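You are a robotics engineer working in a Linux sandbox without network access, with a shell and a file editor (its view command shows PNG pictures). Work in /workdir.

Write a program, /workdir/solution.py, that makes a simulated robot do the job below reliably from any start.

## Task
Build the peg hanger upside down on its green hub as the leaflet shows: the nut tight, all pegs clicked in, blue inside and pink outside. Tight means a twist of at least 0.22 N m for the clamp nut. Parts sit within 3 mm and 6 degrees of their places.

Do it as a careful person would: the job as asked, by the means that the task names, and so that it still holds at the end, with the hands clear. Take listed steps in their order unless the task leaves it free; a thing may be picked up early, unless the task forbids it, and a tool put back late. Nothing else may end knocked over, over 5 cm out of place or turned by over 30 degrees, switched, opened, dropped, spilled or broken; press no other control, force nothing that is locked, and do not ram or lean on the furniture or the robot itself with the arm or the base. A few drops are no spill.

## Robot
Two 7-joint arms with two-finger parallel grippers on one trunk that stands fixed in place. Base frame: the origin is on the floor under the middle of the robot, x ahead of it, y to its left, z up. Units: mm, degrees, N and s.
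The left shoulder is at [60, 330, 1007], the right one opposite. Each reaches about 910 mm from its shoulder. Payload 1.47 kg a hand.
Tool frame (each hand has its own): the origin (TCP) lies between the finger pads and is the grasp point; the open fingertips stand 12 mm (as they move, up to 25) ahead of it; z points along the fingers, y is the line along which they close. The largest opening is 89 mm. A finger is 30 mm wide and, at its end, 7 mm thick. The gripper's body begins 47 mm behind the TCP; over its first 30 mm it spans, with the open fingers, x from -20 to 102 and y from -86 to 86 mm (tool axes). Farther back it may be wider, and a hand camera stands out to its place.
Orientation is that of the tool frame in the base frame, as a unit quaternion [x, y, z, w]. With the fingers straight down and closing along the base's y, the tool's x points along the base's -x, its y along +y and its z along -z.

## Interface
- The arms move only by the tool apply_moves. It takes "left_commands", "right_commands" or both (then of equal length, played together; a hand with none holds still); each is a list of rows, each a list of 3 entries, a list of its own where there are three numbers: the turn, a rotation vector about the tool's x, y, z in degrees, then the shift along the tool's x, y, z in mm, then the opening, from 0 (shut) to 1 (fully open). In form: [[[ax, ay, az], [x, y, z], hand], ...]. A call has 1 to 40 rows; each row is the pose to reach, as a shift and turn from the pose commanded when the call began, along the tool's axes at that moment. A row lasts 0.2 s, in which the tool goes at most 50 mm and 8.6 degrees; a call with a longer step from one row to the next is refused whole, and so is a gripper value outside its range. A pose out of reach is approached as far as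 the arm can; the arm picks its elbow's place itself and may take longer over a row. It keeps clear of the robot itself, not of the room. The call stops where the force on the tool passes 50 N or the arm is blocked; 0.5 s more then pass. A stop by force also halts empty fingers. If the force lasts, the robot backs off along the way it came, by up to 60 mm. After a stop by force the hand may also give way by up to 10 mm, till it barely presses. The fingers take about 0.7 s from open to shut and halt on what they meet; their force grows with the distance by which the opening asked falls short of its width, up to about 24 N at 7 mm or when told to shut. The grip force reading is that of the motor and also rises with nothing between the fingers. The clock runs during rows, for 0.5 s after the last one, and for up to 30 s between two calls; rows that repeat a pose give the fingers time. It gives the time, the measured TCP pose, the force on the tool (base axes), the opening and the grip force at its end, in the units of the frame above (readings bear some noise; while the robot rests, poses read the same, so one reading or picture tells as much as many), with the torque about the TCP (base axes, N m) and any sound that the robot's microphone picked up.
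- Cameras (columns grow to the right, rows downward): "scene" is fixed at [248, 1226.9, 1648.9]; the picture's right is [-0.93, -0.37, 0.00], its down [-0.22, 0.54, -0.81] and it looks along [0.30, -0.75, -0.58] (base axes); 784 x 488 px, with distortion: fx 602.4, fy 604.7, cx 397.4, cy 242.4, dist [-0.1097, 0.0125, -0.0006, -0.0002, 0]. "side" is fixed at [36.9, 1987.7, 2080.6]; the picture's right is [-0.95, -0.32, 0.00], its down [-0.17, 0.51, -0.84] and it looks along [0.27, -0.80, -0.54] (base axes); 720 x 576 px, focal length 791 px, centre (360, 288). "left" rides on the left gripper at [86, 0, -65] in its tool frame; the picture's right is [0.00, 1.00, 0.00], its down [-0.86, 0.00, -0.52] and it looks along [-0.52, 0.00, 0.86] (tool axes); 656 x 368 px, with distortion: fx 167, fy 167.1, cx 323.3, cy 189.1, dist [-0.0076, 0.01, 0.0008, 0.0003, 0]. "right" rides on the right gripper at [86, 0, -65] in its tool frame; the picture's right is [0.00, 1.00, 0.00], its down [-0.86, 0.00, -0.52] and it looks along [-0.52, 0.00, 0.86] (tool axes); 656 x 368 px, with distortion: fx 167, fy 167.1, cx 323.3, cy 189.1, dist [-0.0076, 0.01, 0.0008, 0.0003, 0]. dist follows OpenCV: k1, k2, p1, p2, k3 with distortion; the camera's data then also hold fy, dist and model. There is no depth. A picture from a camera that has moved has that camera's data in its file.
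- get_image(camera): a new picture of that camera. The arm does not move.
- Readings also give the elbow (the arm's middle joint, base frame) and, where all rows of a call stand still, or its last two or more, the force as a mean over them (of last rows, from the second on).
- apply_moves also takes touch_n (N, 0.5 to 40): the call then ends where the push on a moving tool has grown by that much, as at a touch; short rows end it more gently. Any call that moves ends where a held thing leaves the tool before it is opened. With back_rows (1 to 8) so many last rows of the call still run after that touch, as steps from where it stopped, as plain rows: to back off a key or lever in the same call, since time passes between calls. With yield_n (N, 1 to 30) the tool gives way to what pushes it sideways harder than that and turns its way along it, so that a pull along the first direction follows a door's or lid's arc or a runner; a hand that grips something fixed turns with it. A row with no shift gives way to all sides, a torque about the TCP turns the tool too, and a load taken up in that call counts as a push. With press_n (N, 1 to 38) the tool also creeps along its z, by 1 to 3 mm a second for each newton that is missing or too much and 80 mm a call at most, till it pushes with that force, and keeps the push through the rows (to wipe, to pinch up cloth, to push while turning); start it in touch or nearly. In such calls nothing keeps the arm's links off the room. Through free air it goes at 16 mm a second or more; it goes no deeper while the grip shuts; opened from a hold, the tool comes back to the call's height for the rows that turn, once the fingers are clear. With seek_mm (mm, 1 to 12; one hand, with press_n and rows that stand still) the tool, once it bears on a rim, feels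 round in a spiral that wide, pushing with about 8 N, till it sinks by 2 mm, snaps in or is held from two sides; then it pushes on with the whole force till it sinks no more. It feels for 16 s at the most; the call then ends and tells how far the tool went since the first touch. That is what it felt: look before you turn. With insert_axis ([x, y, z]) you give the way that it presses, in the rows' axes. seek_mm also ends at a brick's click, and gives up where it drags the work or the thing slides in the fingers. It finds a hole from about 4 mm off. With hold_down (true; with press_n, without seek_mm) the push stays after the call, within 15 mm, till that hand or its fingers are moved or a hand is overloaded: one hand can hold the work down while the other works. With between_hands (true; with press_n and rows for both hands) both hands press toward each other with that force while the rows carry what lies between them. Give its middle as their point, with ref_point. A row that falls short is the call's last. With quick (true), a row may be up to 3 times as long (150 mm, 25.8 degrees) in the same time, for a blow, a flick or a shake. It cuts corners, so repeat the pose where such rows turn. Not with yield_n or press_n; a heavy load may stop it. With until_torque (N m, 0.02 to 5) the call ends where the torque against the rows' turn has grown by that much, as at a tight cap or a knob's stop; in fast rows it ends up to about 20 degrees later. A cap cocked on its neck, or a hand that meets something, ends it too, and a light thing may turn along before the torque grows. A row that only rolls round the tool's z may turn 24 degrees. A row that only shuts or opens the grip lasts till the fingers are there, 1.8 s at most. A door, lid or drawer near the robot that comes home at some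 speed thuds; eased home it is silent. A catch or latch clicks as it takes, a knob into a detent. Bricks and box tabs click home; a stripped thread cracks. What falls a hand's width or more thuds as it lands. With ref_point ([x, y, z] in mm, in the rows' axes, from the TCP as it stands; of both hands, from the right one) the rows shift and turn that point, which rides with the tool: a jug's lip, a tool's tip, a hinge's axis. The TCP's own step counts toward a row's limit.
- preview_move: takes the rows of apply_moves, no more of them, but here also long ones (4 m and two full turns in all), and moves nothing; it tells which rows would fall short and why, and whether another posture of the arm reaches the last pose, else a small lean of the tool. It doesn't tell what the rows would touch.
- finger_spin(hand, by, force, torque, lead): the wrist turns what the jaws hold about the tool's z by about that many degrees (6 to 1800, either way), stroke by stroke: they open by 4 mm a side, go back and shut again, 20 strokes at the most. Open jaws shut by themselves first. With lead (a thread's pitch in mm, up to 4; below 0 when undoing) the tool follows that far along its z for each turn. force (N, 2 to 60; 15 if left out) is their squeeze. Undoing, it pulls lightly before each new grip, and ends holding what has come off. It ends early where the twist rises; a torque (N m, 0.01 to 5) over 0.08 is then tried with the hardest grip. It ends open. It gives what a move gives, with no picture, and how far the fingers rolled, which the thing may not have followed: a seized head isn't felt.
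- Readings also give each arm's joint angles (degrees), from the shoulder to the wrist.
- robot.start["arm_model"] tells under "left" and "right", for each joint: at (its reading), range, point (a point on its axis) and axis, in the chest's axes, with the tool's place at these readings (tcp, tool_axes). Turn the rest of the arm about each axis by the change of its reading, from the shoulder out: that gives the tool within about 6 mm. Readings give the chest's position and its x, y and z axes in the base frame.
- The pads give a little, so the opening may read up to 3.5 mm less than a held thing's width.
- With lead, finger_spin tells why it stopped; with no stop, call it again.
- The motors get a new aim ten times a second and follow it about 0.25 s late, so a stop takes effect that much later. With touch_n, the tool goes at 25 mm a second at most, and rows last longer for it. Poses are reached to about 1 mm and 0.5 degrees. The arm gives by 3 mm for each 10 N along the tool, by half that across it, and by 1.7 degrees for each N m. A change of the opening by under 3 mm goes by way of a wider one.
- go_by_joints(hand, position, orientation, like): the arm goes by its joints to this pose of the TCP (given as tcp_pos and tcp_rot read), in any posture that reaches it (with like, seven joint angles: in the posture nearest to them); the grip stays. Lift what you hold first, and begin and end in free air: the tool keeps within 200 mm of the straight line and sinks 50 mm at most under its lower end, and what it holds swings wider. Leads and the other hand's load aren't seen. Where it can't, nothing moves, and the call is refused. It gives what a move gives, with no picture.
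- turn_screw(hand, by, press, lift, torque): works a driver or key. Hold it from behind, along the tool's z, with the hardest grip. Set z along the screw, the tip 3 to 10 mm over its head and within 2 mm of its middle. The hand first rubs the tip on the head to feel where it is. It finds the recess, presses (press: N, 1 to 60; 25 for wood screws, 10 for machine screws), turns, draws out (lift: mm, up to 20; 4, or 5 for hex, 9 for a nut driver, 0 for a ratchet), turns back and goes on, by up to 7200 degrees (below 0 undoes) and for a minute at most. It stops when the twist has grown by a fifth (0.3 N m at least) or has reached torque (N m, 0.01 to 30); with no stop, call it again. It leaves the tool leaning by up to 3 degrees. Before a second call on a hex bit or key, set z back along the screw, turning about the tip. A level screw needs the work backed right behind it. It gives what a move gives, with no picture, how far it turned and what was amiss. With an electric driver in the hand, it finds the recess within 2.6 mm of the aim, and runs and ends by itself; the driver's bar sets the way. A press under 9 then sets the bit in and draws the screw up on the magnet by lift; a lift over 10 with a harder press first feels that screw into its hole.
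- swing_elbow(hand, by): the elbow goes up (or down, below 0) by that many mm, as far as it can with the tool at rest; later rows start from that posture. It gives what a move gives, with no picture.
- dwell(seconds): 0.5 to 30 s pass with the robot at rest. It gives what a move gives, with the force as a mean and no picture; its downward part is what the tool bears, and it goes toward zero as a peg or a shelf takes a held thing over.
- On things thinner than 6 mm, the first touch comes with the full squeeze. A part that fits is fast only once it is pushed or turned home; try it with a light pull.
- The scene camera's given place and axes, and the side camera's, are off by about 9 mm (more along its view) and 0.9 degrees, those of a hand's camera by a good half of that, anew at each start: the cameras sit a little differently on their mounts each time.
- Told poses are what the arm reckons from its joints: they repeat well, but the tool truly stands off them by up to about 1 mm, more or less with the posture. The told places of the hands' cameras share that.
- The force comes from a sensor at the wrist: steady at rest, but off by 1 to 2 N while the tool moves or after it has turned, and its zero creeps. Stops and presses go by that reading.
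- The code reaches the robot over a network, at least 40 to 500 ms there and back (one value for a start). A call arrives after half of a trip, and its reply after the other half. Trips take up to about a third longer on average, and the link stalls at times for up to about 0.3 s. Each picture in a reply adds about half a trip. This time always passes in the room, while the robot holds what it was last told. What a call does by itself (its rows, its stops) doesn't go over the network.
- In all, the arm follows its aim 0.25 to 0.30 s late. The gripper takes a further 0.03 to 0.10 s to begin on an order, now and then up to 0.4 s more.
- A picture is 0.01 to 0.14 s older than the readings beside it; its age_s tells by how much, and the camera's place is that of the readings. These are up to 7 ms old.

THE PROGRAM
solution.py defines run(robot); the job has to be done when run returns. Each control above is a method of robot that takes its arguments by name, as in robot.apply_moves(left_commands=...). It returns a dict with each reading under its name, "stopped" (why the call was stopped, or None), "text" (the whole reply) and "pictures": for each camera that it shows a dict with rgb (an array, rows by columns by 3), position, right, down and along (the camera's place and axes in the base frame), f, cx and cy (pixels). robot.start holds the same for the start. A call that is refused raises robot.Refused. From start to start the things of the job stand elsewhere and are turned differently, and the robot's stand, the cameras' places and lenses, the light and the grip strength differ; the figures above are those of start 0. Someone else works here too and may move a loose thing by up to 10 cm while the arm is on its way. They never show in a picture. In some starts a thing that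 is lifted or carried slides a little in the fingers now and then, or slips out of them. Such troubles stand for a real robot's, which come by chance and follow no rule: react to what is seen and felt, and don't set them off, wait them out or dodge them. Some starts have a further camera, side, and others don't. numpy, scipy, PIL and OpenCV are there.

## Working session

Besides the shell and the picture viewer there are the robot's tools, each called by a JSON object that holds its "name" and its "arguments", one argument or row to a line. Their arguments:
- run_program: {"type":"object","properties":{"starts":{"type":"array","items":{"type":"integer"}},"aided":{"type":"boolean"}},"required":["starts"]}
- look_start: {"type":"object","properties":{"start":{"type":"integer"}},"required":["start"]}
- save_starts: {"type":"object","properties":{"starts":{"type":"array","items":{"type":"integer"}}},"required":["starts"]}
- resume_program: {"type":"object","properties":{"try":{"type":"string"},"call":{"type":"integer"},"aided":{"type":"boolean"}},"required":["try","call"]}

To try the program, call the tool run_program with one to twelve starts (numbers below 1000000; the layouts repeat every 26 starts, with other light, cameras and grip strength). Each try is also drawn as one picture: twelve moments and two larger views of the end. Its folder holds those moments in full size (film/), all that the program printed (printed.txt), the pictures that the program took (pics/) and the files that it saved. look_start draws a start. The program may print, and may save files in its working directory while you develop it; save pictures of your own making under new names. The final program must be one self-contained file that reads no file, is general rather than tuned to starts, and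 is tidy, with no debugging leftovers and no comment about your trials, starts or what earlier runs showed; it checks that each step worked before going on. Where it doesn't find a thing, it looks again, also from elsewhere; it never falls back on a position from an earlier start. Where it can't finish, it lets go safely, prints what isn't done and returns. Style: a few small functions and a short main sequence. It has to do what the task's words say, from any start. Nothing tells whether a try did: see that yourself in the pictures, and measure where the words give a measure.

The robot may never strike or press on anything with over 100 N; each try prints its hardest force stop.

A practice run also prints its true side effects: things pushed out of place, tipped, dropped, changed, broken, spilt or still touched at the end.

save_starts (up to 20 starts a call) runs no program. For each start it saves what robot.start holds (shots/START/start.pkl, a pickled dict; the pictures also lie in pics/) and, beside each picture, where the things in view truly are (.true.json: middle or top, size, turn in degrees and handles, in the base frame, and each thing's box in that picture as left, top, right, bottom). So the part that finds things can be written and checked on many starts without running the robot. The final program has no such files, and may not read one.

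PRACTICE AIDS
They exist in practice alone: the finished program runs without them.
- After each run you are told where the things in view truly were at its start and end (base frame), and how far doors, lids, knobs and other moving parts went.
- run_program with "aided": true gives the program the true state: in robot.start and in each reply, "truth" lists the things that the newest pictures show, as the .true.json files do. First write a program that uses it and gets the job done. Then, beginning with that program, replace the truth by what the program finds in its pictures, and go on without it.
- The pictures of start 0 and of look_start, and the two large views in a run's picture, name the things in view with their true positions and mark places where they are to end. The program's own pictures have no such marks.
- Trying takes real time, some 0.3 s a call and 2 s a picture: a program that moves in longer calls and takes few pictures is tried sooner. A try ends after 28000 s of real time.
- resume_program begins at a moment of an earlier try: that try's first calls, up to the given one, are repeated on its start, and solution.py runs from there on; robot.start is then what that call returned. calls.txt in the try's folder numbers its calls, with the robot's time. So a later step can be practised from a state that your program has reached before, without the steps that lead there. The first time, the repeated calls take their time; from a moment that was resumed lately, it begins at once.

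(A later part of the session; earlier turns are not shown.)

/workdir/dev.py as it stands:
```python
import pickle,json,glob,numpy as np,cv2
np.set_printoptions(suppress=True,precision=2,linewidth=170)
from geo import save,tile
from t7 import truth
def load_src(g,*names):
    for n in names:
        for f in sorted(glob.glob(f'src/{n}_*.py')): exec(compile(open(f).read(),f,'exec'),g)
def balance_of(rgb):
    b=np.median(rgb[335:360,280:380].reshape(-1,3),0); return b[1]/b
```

```bash
cd /workdir; ls; wc -l src/*.py; cat build.sh; cat t22.py
```

```text
__pycache__
build.sh
dev.py
geo.py
kin.py
lib0.py
mkstate.py
mont.py
off.py
old
pics
rep.py
runs
shots
solution.py
src
start0
sub.py
t1.py
t10.py
t11.py
t12.py
t13.py
t14.py
t15.py
t16.py
t17.py
t18.py
t19.py
t2.py
t20.py
t21.py
t22.py
t23.py
t24.py
t25.py
t26.py
t27.py
t28.py
t29.py
t3.py
t30.py
t31.py
t32.py
t33.py
t34.py
t35.py
t36.py
t37.py
t38.py
t39.py
t4.py
t40.py
t41.py
t42.py
t43.py
t44.py
t45.py
t46.py
t47.py
t48.py
t49.py
t5.py
t50.py
t51.py
t52.py
t53.py
t54.py
t55.py
t56.py
t57.py
t58.py
t59.py
t6.py
t60.py
t61.py
t62.py
t63.py
t64.py
t65.py
t66.py
t67.py
t68.py
t69.py
t7.py
t70.py
t71.py
t72.py
t73.py
t74.py
t75.py
t76.py
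t77.py
t78.py
t79.py
t8.py
t80.py
t81.py
t82.py
t83.py
t84.py
t85.py
t86.py
t87.py
t9.py
tmp
   90 src/a_head.py
  154 src/b_picture.py
  141 src/c_hand.py
  128 src/d_parts.py
   49 src/e2_stray.py
  155 src/e_see.py
  184 src/f_bench.py
  254 src/g_plan.py
  426 src/h_steps.py
 1581 total
#!/bin/bash
# usage: build.sh parts... -> solution.py
cd /workdir; : > solution.py
for p in "$@"; do if [ -f "$p" ]; then cat "$p" >> solution.py; else cat src/${p}_*.py >> solution.py; fi; done
python -m py_compile solution.py
# offline dry run of the planner on true layouts
from dev import *
load_src(globals(),'a','b','c','d','e','e2','f','g')
import time,sys
COL='blue blue pink blue blue blue pink pink pink pink'.split()  # by (x, y): near first, right row first
COL=['blue','blue','pink','pink','blue','blue','blue','pink','pink','pink']
def bench_of(s):
    class R: start=pickle.load(open(f'shots/{s}/start.pkl','rb'))
    R.start.setdefault('stopped',None); R.start.setdefault('text','')
    b=Bench(R); th,h=truth(s); hub=flat(h[0]+.5,h[1],793.5); b.hub,b.table=Part('hub',hub),720.
    for t in th:
        c=t['centre']
        if t['name']=='hanger arm': b.parts.append(Part('arm',flat(c[0],c[1],720,t['yaw'])@shift(-66.5)))
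        if t['name']=='clamp nut': b.parts.append(Part('nut',flat(c[0],c[1],720)))
    pg=sorted({tuple(t['centre'][:2]) for t in th if t['name']=='swivel peg'}); rc=place(hub)[:2]-[14.5,315]
    for k,(dx,dy) in enumerate(itertools.product(range(-96,97,48),(-30,30))): b.parts.append(Part(COL[k],flat(rc[0]+dx,rc[1]+dy,727)))
    pad=solid((-24,24,-24,24,0,16))
    b.fixed=np.concatenate([apply(hub,JIG)]+[pad+[*place(p.pose)[:2],720] for p in b.parts if p.kind in SOCKETS])
    x,y=place(hub)[:2]; b.outline=ConvexHull([[x-220,y-620],[x+450,y-620],[x+450,y+680],[x-220,y+680]]).equations; b.tall=np.zeros((0,3)); b.holes=[p.pose for p in b.parts if p.kind in SOCKETS]
    return b
def goals_of(b,name):
    if name=='arm': return [Goal(b.hub,k@shift(PIN_RADIUS),[(0,0)]) for k in SPOKES]
    if name=='nut': return [Goal(b.hub,shift(z=12),[(abs(y)/90,y) for y in range(-180,180,15)])]
    return [Goal(p,shift(SOCKETS[name],0,5.5),[(3*abs(y),y+h) for y in both_ways(0,20,45,70) for h in(0,180)]) for p in b.parts if p.kind=='arm']
def desc(pick):
    k=pick.hold; g=pick.grip; f=g@shift(z=k.back); tilt=np.degrees(np.arccos(np.clip(-(k.rest@g)[2,2],-1,1)))
    d=unscrew(pick.route[0]@inv(pick.part.pose@g))[3:]; ex=apart(pick.route[2],pick.route[3]); dr=apart(pick.route[1],pick.route[2])
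    return f"{pick.hand.name[0]}{f[0 if pick.part.kind=='arm' else 2,3]:.0f}"+(f"t{tilt:.0f}" if tilt>1 else '')+(f"w{d[2]:.0f}" if abs(d[2])>5 and pick.part.kind!='nut' else '')+(f"r{np.hypot(*d[:2]):.0f}" if np.hypot(*d[:2])>1 else '')+(f"d{dr:.0f}" if dr else "")+(f"x{ex:.0f}" if ex else '')
if __name__=='__main__':
  for s in map(int,sys.argv[1:]):
    b=bench_of(s); t=time.time(); line=f'{s} {place(b.hub.pose)[:2].round()}'
    for name in COUNTS:
        goals=goals_of(b,name); line+=' |'
        for _ in range(9):
            if not goals: break
            pk={p:pick_options(b,p) for p in b.loose(name)}
            if not all(pk.values()): line+=' BLOCKED'
            try: pick,goal,off=next_move(b,name,pk,goals)
            except Trouble as e: line+=' FAIL'; break
            line+=' '+desc(pick); h=pick.hand
            if off is None:
                h.held,h.hold,h.grip,h.pose=pick.part,pick.hold,pick.grip,pick.route[-1]; pick.part.pose=h.pose@inv(h.grip); p=free_spot(b,h,goals); h.held=None
                if p is None: line+='NOSPOT'; break
                pick.part.pose=p; line+=f'>{(place(p)-place(b.hub.pose))[:2].round()}'
            else:
                pick.part.pose=goal.host.pose@off; pick.part.mounted=True; goals=[g for g in goals if g is not goal]
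                y=abs((bearing(off[:3,0])+90)%180-90)
                if name in SOCKETS and y>1: line+=f'y{y:.0f}'
    print(line,f'{time.time()-t:.0f}s',flush=True)
```

```bash
cd /workdir; cat src/a_head.py src/b_picture.py src/c_hand.py src/d_parts.py
```

```text
"""Builds the peg hanger on its hub: five arms, the clamp nut, five blue and five pink pegs.

Poses are 4 x 4 matrices in the base frame (mm, degrees). Every place is measured with the hand
cameras; only the sizes of the kit's parts and of the gripper are given.
"""
import contextlib
import copy
import functools
import itertools
import re
from collections import namedtuple

import cv2
import numpy as np
from scipy import ndimage
from scipy.optimize import least_squares, linear_sum_assignment
from scipy.spatial import ConvexHull, KDTree
from scipy.spatial.transform import Rotation

X, Y, Z = np.eye(3)


# ---------------------------------------------------------------- poses

def shift(x=0.0, y=0.0, z=0.0):
    pose = np.eye(4)
    pose[:3, 3] = x, y, z
    return pose


def turn(axis, degrees):
    """Rotation about a unit axis; an array of angles gives a stack of poses."""
    a = np.radians(degrees)[..., None, None]
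    cross = np.zeros((4, 4))
    cross[:3, :3] = np.cross(np.eye(3), axis)
    return np.eye(4) + np.sin(a) * cross + (1 - np.cos(a)) * (cross @ cross)


def screw(numbers):
    """Pose from six numbers, a shift and a rotation vector; rows of them give a stack of poses."""
    pose = np.tile(np.eye(4), numbers.shape[:-1] + (1, 1))
    pose[..., :3, 3], pose[..., :3, :3] = numbers[..., :3], Rotation.from_rotvec(numbers[..., 3:6], degrees=True).as_matrix()
    return pose


def unscrew(pose):
    return np.r_[pose[:3, 3], Rotation.from_matrix(pose[:3, :3]).as_rotvec(degrees=True)]


def flat(x, y, z, yaw=0.0):
    return shift(x, y, z) @ turn(Z, yaw)


def about(frame, motion):
    """A motion that is given in a frame's own axes, in the axes of the base."""
    return frame @ motion @ inv(frame)


def inv(pose):
    return np.linalg.inv(pose)


def apply(pose, points):
    """Points moved by a pose, or by each of a stack of poses."""
    return np.asarray(points, float) @ pose[..., :3, :3].swapaxes(-1, -2) + (place(pose)[:, None] if pose.ndim > 2 else place(pose))


def place(pose):
    return pose[..., :3, 3]


def bearing(vector):
    return np.degrees(np.arctan2(vector[..., 1], vector[..., 0]))


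def apart(a, b):
    return np.linalg.norm(place(a)[..., :2] - place(b)[..., :2], axis=-1)


def sine(degrees):
    return abs(np.sin(np.radians(degrees)))


def grid(*axes):
    return np.stack(np.meshgrid(*axes, indexing="ij"), -1).astype(float)


def ring(degrees):
    a = np.radians(degrees)
    return np.stack([np.cos(a), np.sin(a), 0 * a], -1)


# ---------------------------------------------------------------- pictures

TABLE_BROWN, LEEWAY, FAR = np.array([79, 61, 48.5]), 5, 1e4
CONTRAST = {"green": (-1, 1, 0), "wood": (0.8, 0.8, -1), "white": (0, 0, 1), "blue": (-1, 0, 1), "pink": (0.6, -1.2, 0.9)}


class Picture:
    """A white-balanced picture of a hand's camera; black stands for what it doesn't show."""

    def __init__(self, data, hand):
        axes = np.array([data["right"], data["down"], data["along"]], float).T
        self.told = shift(*data["position"])
        self.told[:3, :3] = Rotation.from_matrix(axes).as_matrix()
        self.hand, self.pose = hand, self.told @ screw(hand.mount)
        self.focal = np.array([data["f"], data.get("fy", data["f"])])
        self.centre = np.array([data["cx"], data["cy"]])
        self.lens = np.array(data.get("dist", np.zeros(5)), float)
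        self.raw, self.balance = np.asarray(data["rgb"], np.uint8), np.float32(hand.balance)
        body = gripper(round(hand.width))
        self.fingers, self.brim = apply(hand.pose, body[body[:, 2] > -46]), apply(hand.pose, (30, 0, -47))

    def distance(self, points):
        return np.linalg.norm(points - place(self.pose), axis=-1)

    def project(self, points):
        local = (points - place(self.pose)) @ self.pose[:3, :3]
        depth = np.maximum(local[..., 2], 1e-3)
        x, y = np.clip(local[..., 0] / depth, -3, 3), np.clip(local[..., 1] / depth, -3, 3)
        k1, k2, p1, p2, k3 = self.lens
        r2 = np.minimum(x * x + y * y, 6)
        gain = 1 + r2 * (k1 + r2 * (k2 + r2 * k3))
        bent = [x * gain + 2 * p1 * x * y + p2 * (r2 + 2 * x * x),
                y * gain + 2 * p2 * x * y + p1 * (r2 + 2 * y * y)]
        return np.stack(bent, -1) * self.focal + self.centre

    def colours(self, pixels):
        rows = pixels.reshape(-1, pixels.shape[-2], 2).astype(np.float32)
        found = [cv2.remap(np.float32(self.raw), part, None, cv2.INTER_CUBIC) for part in np.array_split(rows, len(rows) // 30000 + 1)]
        return np.maximum(np.concatenate(found), 0).reshape(pixels.shape[:-1] + (3,)) * self.balance

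    def sample(self, points):
        return self.colours(self.project(points))

    def depths(self, points, radius=3.6):
        """For each pixel the distance to the nearest of the balls round the points, in steps of 4 mm up to FAR."""
        image, pixels = np.full(self.raw.shape[:2], 255, np.uint8), self.project(points).round().astype(int)
        seen, distances = ((pixels >= 0) & (pixels < image.shape[::-1])).all(1), self.distance(points)
        stretch = 1 + (((pixels - self.centre) / self.focal) ** 2).sum(1)
        sizes = np.clip(radius * self.focal[0] * stretch / distances, 2, 2.5 * radius).round()
        for size in np.unique(sizes[seen]):
            dots, chosen = np.full_like(image, 255), seen & (sizes == size)
            np.minimum.at(dots, tuple(pixels[chosen].T[::-1]), np.uint8(np.minimum(distances[chosen] / 4, 254)))
            image = np.minimum(image, cv2.erode(dots, round_kernel(size)))
        return np.where(image < 255, 4 * np.float32(image), FAR)

    def covered(self, points, radius=3.6):
        return self.depths(points, radius) < FAR

    def blacked(self, mask):
        other = copy.copy(self)
        other.raw = self.raw * ~mask[..., None]
        return other

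    def without(self, points=()):
        """A copy that is black where the gripper or these points stand in the way."""
        mask = self.covered(np.r_[np.reshape(points, (-1, 3)), self.fingers])
        mask[int(self.project(self.brim)[1]):] = True
        return self.blacked(mask)


def round_kernel(radius):
    return cv2.getStructuringElement(cv2.MORPH_ELLIPSE, (2 * int(radius) + 1,) * 2)


def ramp(value, low, high):
    return np.clip((value - low) / (high - low), 0, 1)


def share(colour, rgb):
    """How well, from 0 to 1, each pixel fits a named colour."""
    red, green, blue = np.moveaxis(np.log(rgb + 6), -1, 0)
    u, v, light = green - red, blue - green, rgb.max(-1)
    if colour == "green":
        return ramp(u, 0.1, 0.25) * ramp(v, -0.08, -0.18) * ramp(light, 25, 40)
    if colour == "blue":
        return ramp(u + v, 0.08, 0.25) * ramp(v, 0, 0.08) * ramp(u, -0.04, 0.04) * ramp(light, 20, 35)
    if colour == "pink":
        return ramp(u, -0.25, -0.4) * ramp(v, -0.06, 0.06) * ramp(light, 30, 50)
    if colour == "wood":
        return ramp(u, -0.05, -0.15) * ramp(v, -0.22, -0.32) * ramp(rgb[..., 1], 66, 82)
    if colour == "table":
        return ramp(u, -0.06, -0.12) * ramp(v, 0.04, -0.01) * ramp(rgb[..., 1], 140, 120)
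    return ramp(rgb.min(-1), 60, 88) * ramp(np.hypot(u, v + 0.04), 0.22, 0.13)


def votes(colour, rgb):
    """For each pixel a vote, from -1 for the table to 1 for the colour, and its weight."""
    miss = share("table", rgb)
    hit = share(colour, rgb) * (1 - miss)
    return np.stack([hit - miss, np.maximum(hit + miss, np.float32(0.3) * (rgb.max(-1) > 1))], -1)


def find_edges(picture, pose, piece, reach):
    """Looks within reach mm of a convex piece's outline for the places where its colour ends.

    Gives the outline's points in the piece's frame, the pixels of the edges, the outline's normals
    in the picture, and which of the points have an edge.
    """
    corners, colour, normal, is_hole = piece
    pixels = picture.project(apply(pose, corners))
    hull = cv2.convexHull(pixels.astype(np.float32), returnPoints=False)[:, 0]
    hull = np.r_[hull, hull[0]]
    sides = np.diff(pixels[hull], axis=0)
    run = np.r_[0, np.cumsum(np.linalg.norm(sides, axis=1) + 1e-6)]
    count = int(np.clip(run[-1] / 3, 16, 90))
    at = (np.arange(count) + 0.5) * run[-1] / count
    points = np.stack([np.interp(at, run, values) for values in corners[hull].T], 1)
    out = (sides / np.diff(run)[:, None])[np.searchsorted(run, at) - 1, ::-1] * [1, -1] * (-1 if is_hole else 1)
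    pixels = picture.project(apply(pose, points))
    span = np.clip(reach * picture.focal[0] / picture.distance(apply(pose, points)), 1.2, 14)
    steps = np.arange(-span.max() - 3, span.max() + 3, 0.25)
    rgb = picture.colours(pixels[:, None] + out[:, None] * steps[:, None])
    drop = -ndimage.gaussian_filter1d(rgb @ CONTRAST["white" if is_hole else colour], 3, order=1) * 4
    rows, best = np.arange(count), np.where(abs(steps) <= span[:, None], drop, -1e9).argmax(1)
    before, peak, after = (drop[rows, best + k] for k in (-1, 0, 1))
    offset = steps[best] + 0.125 * (before - after) / np.minimum(before - 2 * peak + after, -1e-6)
    inside, outside = rgb[rows, best - 9], rgb[rows, best + 9]
    good = (peak > 4) & (peak >= np.maximum(before, after)) & (share(colour, inside) > 0.4) & (outside.max(1) > 0.5)
    if colour != "white" and not is_hole:
        good &= (share(colour, outside) < 0.6) & (np.ptp(outside, axis=1) > 0.12 * outside.max(1))
    if normal is not None:
        good &= (place(picture.pose) - apply(pose, points)) @ pose[:3, :3] @ normal > 0.35 * picture.distance(apply(pose, points))
    return points, pixels + out * offset[:, None], out, good


def fit(model, spread, reaches):
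    """Fits numbers, each expected within its spread of zero and never beyond LEEWAY times that, to edges.

    model(numbers) yields (picture, pose, piece). Gives the numbers and, for each piece, the share
    of its outline that lies on an edge in the end.
    """
    def misses(trial):
        return [((picture.project(apply(pose, points[good])) - pixels[good]) * out[good]).sum(1)
                for (picture, pose, _), (points, pixels, out, good) in zip(model(trial), found)]

    spread, units = np.array(spread, float), np.zeros(len(spread))
    for reach in reaches:
        found = [find_edges(*outline, reach) for outline in model(spread * units)]
        units = units + least_squares(lambda step: np.concatenate(misses(spread * (units + step)) + [0.5 * (units + step)]), 0 * units,
                                      bounds=(np.minimum(-LEEWAY - units, -0.01), np.maximum(LEEWAY - units, 0.01)),
                                      loss="soft_l1" if reach > 2 else "cauchy", f_scale=0.4, max_nfev=25).x
    return spread * units, np.array([(abs(miss) < 0.8).sum() / len(edges[0]) for miss, edges in zip(misses(spread * units), found)])


# ---------------------------------------------------------------- hands

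CAMERA = shift(86, 0, -65) @ turn(Y, -31)
FINGERTIP = 24


class Trouble(Exception):
    """A step didn't work."""


def pointing(yaw, tilt=0.0):
    """Fingers down with the camera on the side of yaw, then tilted so that they point that way."""
    return turn(Z, yaw) @ turn(X, 180) @ turn(Y, tilt)


class Hand:
    """One arm with its gripper and its camera.

    grip is the tool's pose in the frame of the held part; sound tells whether a peg last snapped in or popped out.
    """

    def __init__(self, robot, name):
        self.robot, self.name, self.side = robot, name, 1 if name == "left" else -1
        model, chest = robot.start["arm_model"][name], np.array(robot.start["chest position"])
        self.zero, self.limits = np.array(model["at"]), np.array(model["range"])
        self.points = np.array(model["point"]) + chest
        self.axes = np.array(model["axis"]) / np.linalg.norm(model["axis"], axis=1, keepdims=True)
        self.zero_pose = shift(*(model["tcp"] + chest))
        self.zero_pose[:3, :3] = Rotation.from_matrix(np.transpose(model["tool_axes"])).as_matrix()
        self.shoulder = self.points[0]
        self.home = shift(*self.shoulder + [270, 190 * self.side, 50]) @ pointing(0)
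        self.balance, self.mount, self.opening, self.sound = None, np.zeros(6), 89.0, None
        self.held = self.hold = self.grip = None
        self.read(robot.start)

    def read(self, reply):
        self.pose = shift(*reply[self.name + "_tcp_pos"])
        self.pose[:3, :3] = Rotation.from_quat(reply[self.name + "_tcp_rot"]).as_matrix()
        self.width, self.joints = reply[self.name + "_grip_width"], np.array(reply[self.name + "_joint angles"])
        self.text = reply["text"]
        self.sound = [self.sound, *re.findall("snap|pop", self.text)][-1]
        if self.held:
            self.held.pose = self.pose @ inv(self.grip)
            if self.width < 4:
                self.held = None
                raise Trouble("a part slipped out of the fingers")
        return reply["stopped"]

    def forward(self, joints):
        """Tool poses for rows of joint angles, with each joint's point and axis."""
        frame, points, axes = np.tile(np.eye(4), (len(joints), 1, 1)), [], []
        for point, axis, angle in zip(self.points, self.axes, (joints - self.zero).T):
            points.append(frame[:, :3] @ np.r_[point, 1])
            axes.append(frame[:, :3, :3] @ axis)
            frame = frame @ (shift(*point) @ turn(axis, angle) @ shift(*-point))
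        return frame @ self.zero_pose, np.stack(points, 1), np.stack(axes, 1)

    def solve(self, poses, like=None):
        """Joint angles for a stack of poses, with the elbow up or like given ones, and whether each is well within reach."""
        poses = np.reshape(poses, (-1, 4, 4))
        joints = np.tile([0, 30, 0, 75, 0, 60, 0.0] if like is None else like, (len(poses), 1))
        if like is None:
            joints[:, 0] = np.sign(self.axes[0, 2]) * bearing(place(poses) - 200 * poses[:, :3, 2] - self.shoulder)
            roll = inv(self.forward(joints)[0]) @ poses
            joints[:, 6] = np.sign(self.axes[0, 2]) * bearing(roll[:, :2, 0] + roll[:, 1::-1, 1] * [1, -1])
        for _ in range(16):
            tools, points, axes = self.forward(joints)
            twist = Rotation.from_matrix(poses[:, :3, :3] @ tools[:, :3, :3].transpose(0, 2, 1)).as_rotvec()
            error = np.c_[(place(poses) - place(tools)) / 300, twist]
            slope = np.concatenate([np.cross(axes, place(tools)[:, None] - points) / 300, axes], 2)
            slope[:, 2] = 0
            step = slope @ np.linalg.solve(slope.transpose(0, 2, 1) @ slope + 1e-3 * np.eye(6), error[..., None])
            joints += np.degrees(step[..., 0]) / np.maximum(1, abs(step).max(1) / 0.45)
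            joints[:, 3] = np.maximum(joints[:, 3], 33)
        if like is None:
            joints[:, 6] = (joints[:, 6] + 180) % 360 - 180
        inside = ((joints > self.limits[:, 0] + 6) & (joints < self.limits[:, 1] - 6)).all(1)
        return joints, inside & (np.linalg.norm(error, axis=1) < 0.002)

    def reaches(self, poses, rise=0):
        """Which poses of a stack are within reach, also when lifted by rise."""
        poses = np.reshape(poses, (-1, 4, 4))
        good = np.linalg.norm(place(poses) - 250 * poses[:, :3, 2] - self.shoulder, axis=1) < 790
        for height in {0, rise}:
            if good.any():
                good[good] = self.solve(shift(z=height) @ poses[good])[1]
        return good

    def raised(self, pose, height):
        """The pose lifted to a height and drawn in toward the shoulder as far as the reach asks for."""
        inward = ring(bearing(self.shoulder - place(pose)))
        poses = np.array([shift(*inward[:2] * way, max(height - pose[2, 3], 0)) @ pose for way in range(0, 120, 4)])
        return poses[self.reaches(poses).argmax()]

    def swing(self, goal):
        """Goes by the joints, in legs so short that the robot has no other way to choose; tells whether it was stopped."""
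        ends = np.linspace(self.joints, goal, 2 + int(abs(goal - self.joints).max() / 55))
        for joints, way in zip(ends[1:], np.linspace(ends[:-1], ends[1:], 9, axis=1)):
            poses = self.forward(way)[0]
            try:
                stopped = self.read(self.robot.go_by_joints(hand=self.name, position=place(poses[-1]).tolist(), like=joints.tolist(),
                                                            orientation=Rotation.from_matrix(poses[-1, :3, :3]).as_quat().tolist()))
            except self.robot.Refused:
                stopped = self.move(*poses[1:])
            if stopped:
                return True

    def move(self, *poses, opening=None, step=30.0, rest=0, **options):
        """Goes through the poses in straight lines; tells why the call was stopped, if it was."""
        self.opening = self.opening if opening is None else min(opening, 89)
        rows, last = [], np.zeros(6)
        for pose in poses or [self.pose]:
            goal = unscrew(inv(self.pose) @ pose)
            count = 1 + int(max(np.linalg.norm(goal[:3] - last[:3]) / step, np.linalg.norm(goal[3:] - last[3:]) / 7))
            rows += [[row[3:].tolist(), row[:3].tolist(), self.opening / 89]
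                     for row in np.linspace(last, goal, count + 1)[1:]]
            last = goal
        rows += rows[-1:] * rest
        try:
            return self.read(self.robot.apply_moves(**{self.name + "_commands": rows}, **options))
        except self.robot.Refused as refusal:
            raise Trouble(f"a move was refused ({refusal})") from refusal

    def press(self, force, rest=2, **options):
        """Pushes straight down, however the tool is tilted."""
        return self.move(rest=rest, press_n=force, insert_axis=(-self.pose[2, :3]).tolist(), **options)

    def body(self):
        """Points of the gripper and of what it holds, in the tool frame."""
        held = apply(inv(self.grip), SHAPES[self.held.kind]) if self.held else np.zeros((0, 3))
        return np.r_[gripper(round(self.width)), held]

    def picture(self):
        """A new picture; the first one, which shows mostly table, sets the white balance."""
        data = self.robot.get_image(camera=self.name)["pictures"][self.name]
        if self.balance is None:
            rgb = data["rgb"].reshape(-1, 3)
            self.balance = TABLE_BROWN / np.median(rgb[rgb[:, 0] > 1.3 * rgb[:, 2] + 3], 0)
        return Picture(data, self)


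# ---------------------------------------------------------------- shapes

def solid(*boxes, step=4.0):
    """Points that fill boxes, each given as x from, x to, y from, y to, z from, z to."""
    return np.concatenate([grid(*(np.linspace(low, high, 2 + int((high - low) / step))
                                  for low, high in zip(box[::2], box[1::2]))).reshape(-1, 3) for box in boxes])


def disc(radius, low, high):
    points = solid((-radius, radius, -radius, radius, low, high))
    return points[np.hypot(points[:, 0], points[:, 1]) < radius + 1]


@functools.lru_cache(None)
def gripper(opening):
    """Points of the gripper, the camera and the wrist in the tool frame."""
    h = opening / 2
    link = solid((-8, 8, 0, 38, -8, 0), step=6)
    link[:, 2] -= link[:, 1] * (0.5 + opening / 150)
    half = np.r_[solid((-15, 15, h, h + 7, 14, 24), (-15, 15, h, h + 13, -15, 14), (-15, 15, h, h + 16, -47, -15), step=6),
                 link + [0, h + 15, -16],
                 solid((-25, 32, 0, 55, -80, -46), (-38, 38, 0, 55, -170, -80), (-58, -30, 0, 19, -125, -78),
                       (38, 110, 0, 18, -125, -88), (70, 110, 0, 18, -88, -62), (-52, 52, 0, 52, -290, -150), step=11)]
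    return np.r_[half, half * [1, -1, 1]].astype(np.float32)


# An arm's origin is under its root hole, the nut's under its middle, a peg's at the tip of its stem.
SOCKETS = {"blue": 73, "pink": 131}
SHAPES = {"arm": solid((-10, 143, -9, 9, 0, 13)), "nut": np.r_[disc(36, 0, 4), disc(16, 4, 22)],
          **dict.fromkeys(SOCKETS, solid((-2, 2, -2, 2, 0, 9), (-8, 8, -6, 6, 9, 45), (-6, 6, -6, 6, 45, 81)))}
COUNTS = {"arm": 5, "nut": 1, "blue": 5, "pink": 5}
NAMES = {"hub": "hub", "arm": "hanger arm", "nut": "clamp nut", "blue": "blue peg", "pink": "pink peg"}
ARM_TOP, BOSS_TOP, STEM, RACK_HEIGHT = 12, 14, 9, 16

# The hub's origin is the middle of its upper face, with x along a spoke of the jig.
PIN_RADIUS, JIG_HEIGHT = 27.5, 73.5
SPOKES = turn(Z, np.arange(5) * 72.0)
JIG = np.concatenate([disc(46, -6, 10), disc(5, 0, 24), solid((-60, 60, -60, 60, -17, -6), (-4, 4, -18, 18, -70, -17))] + [
    apply(spoke, solid((0, 175, -14, 14, -17, -6), (75, 175, -6, 6, -6, 0), (143, 157, -7, 7, -JIG_HEIGHT, -17)))
    for spoke in SPOKES])
SHAPES["hub"] = disc(46, 0, 0)


def block(*box):
    return grid(box[:2], box[2:4], box[4:]).reshape(-1, 3)


def circles(radius, *heights, x=0.0):
    return np.concatenate([radius * ring(np.arange(0, 360, 6)) + [x, 0, z] for z in heights])


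# Convex pieces, whose outlines show on an upright part (PIECES) or on one that lies in any way; flat ones have a normal.
Piece = namedtuple("Piece", "corners colour normal is_hole", defaults=(None, False))
PIECES = {"hub": [Piece(circles(46, -4.3, 0), "green")] + [Piece(apply(spoke, block(80, 175, -14, 14, -17, -6.3)), "wood") for spoke in SPOKES],
          "arm": [Piece(block(-10, 143, -9, 9, ARM_TOP, ARM_TOP), "white", Z), Piece(circles(4.35, ARM_TOP), "white", Z, True)] +
                 [Piece(circles(3.2, BOSS_TOP, x=x), "white", Z, True) for x in SOCKETS.values()],
          "nut": [Piece(circles(36, 0, 4), "green"), Piece(circles(3.5, 22), "green", Z, True)],
          "socket": [Piece(circles(3.2, STEM), "white", Z, True)],
          **{colour: [Piece(np.r_[circles(6.7, STEM, 12), block(-8.5, 8.5, -6, 6, 23, 23), block(-3.5, 3.5, -6, 6, 80.3, 80.3)], colour)]
             for colour in SOCKETS}}
SOLIDS = {"arm": [Piece(block(-10, 143, -9, 9, 0, ARM_TOP), "white")] + [Piece(circles(8, ARM_TOP, BOSS_TOP, x=x), "white") for x in SOCKETS.values()],
          "nut": [Piece(circles(36, 0, 4), "green"), Piece(circles(16.7, 4, 22), "green")],
          **{colour: PIECES[colour] + [Piece(circles(2.8, 0, STEM), colour)] for colour in SOCKETS}}
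ALL_PIECES = {kind: solids + PIECES[kind][1:] for kind, solids in SOLIDS.items()}
ALL_PIECES["arm"] += [Piece(circles(radius, 0, x=x), "white", -Z, True) for x, radius in ((0, 4.35), (73, 3.2), (131, 3.2))]
ALL_PIECES["nut"] += [Piece(circles(3.5, 0), "green", -Z, True)]
COLOURS = {kind: pieces[0].colour for kind, pieces in PIECES.items()}

# The frame in a part's middle, with x along its length or its axis.
MIDDLES = {"arm": shift(66.5, 0, 6), "nut": shift(z=6) @ turn(Y, -90), **dict.fromkeys(SOCKETS, shift(z=41) @ turn(Y, -90))}


def rests(kind, *ways):
    """A part's poses at rest over the origin, from the height, pitch and roll of its middle."""
    return np.array([shift(z=height) @ turn(Y, pitch) @ turn(X, roll) @ inv(MIDDLES[kind]) for height, pitch, roll in ways])


# Upright comes first: for a peg, as it stands in the rack.
RESTS = {"arm": rests("arm", (6, 0, 0), (9, 0, 90), (9, 0, -90), (8, 0, 180)), "nut": rests("nut", (6, -90, 0), (16, 90, 0)),
         **{colour: rests(colour, (48, -90, 0), (7, 4, 0), (7, 4, 180), (7, 1, 90), (7, 1, -90)) for colour in SOCKETS}}


class Part:
    def __init__(self, kind, pose):
        self.kind, self.name, self.pose = kind, NAMES[kind], pose
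        self.mounted = self.seen_close = False

    def points(self):
        return apply(self.pose, SHAPES[self.kind])

    def middle(self):
        return place(self.pose @ MIDDLES[self.kind])

    def rest(self):
        """Which way of resting is nearest to the part's pose."""
        return np.argmax(RESTS[self.kind][:, 2, :3] @ self.pose[2, :3])

    def off(self, pose):
        """How far the part's axis is from where it would be at a pose."""
        ends = apply(MIDDLES[self.kind], [60 * X, -60 * X])
        return np.linalg.norm(apply(pose, ends) - apply(self.pose, ends), axis=1).max()


class Heights:
    """A map of how high things stand over the table and how far down they reach, with a margin round them."""

    def __init__(self, points, table):
        self.table, self.tops, self.bottoms = table, np.full((700, 900), table, np.float32), np.full((700, 900), 1e4, np.float32)
        np.maximum.at(self.tops, self.cells(points), points[:, 2])
        np.minimum.at(self.bottoms, self.cells(points), points[:, 2])
        self.tops, self.bottoms = cv2.dilate(self.tops, round_kernel(2)), cv2.erode(self.bottoms, round_kernel(2))

    def cells(self, points):
        return (np.clip(points[..., 0] / 2 + 0.5, 0, 699).astype(int),
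                np.clip(points[..., 1] / 2 + 450.5, 0, 899).astype(int))

    def over(self, points):
        return points[..., 2] - self.tops[self.cells(points)]

    def room(self, poses, points):
        """The least height of the points over the map, at any of the poses."""
        return self.over(apply(np.reshape(poses, (-1, 4, 4)), points)).min()

    def hits(self, points):
        """Which points are neither over nor under the things."""
        return (self.over(points) < 1.5) & (np.maximum(points[..., 2] + 4 - self.bottoms[self.cells(points)], self.table + 1 - points[..., 2]) > 0)
```

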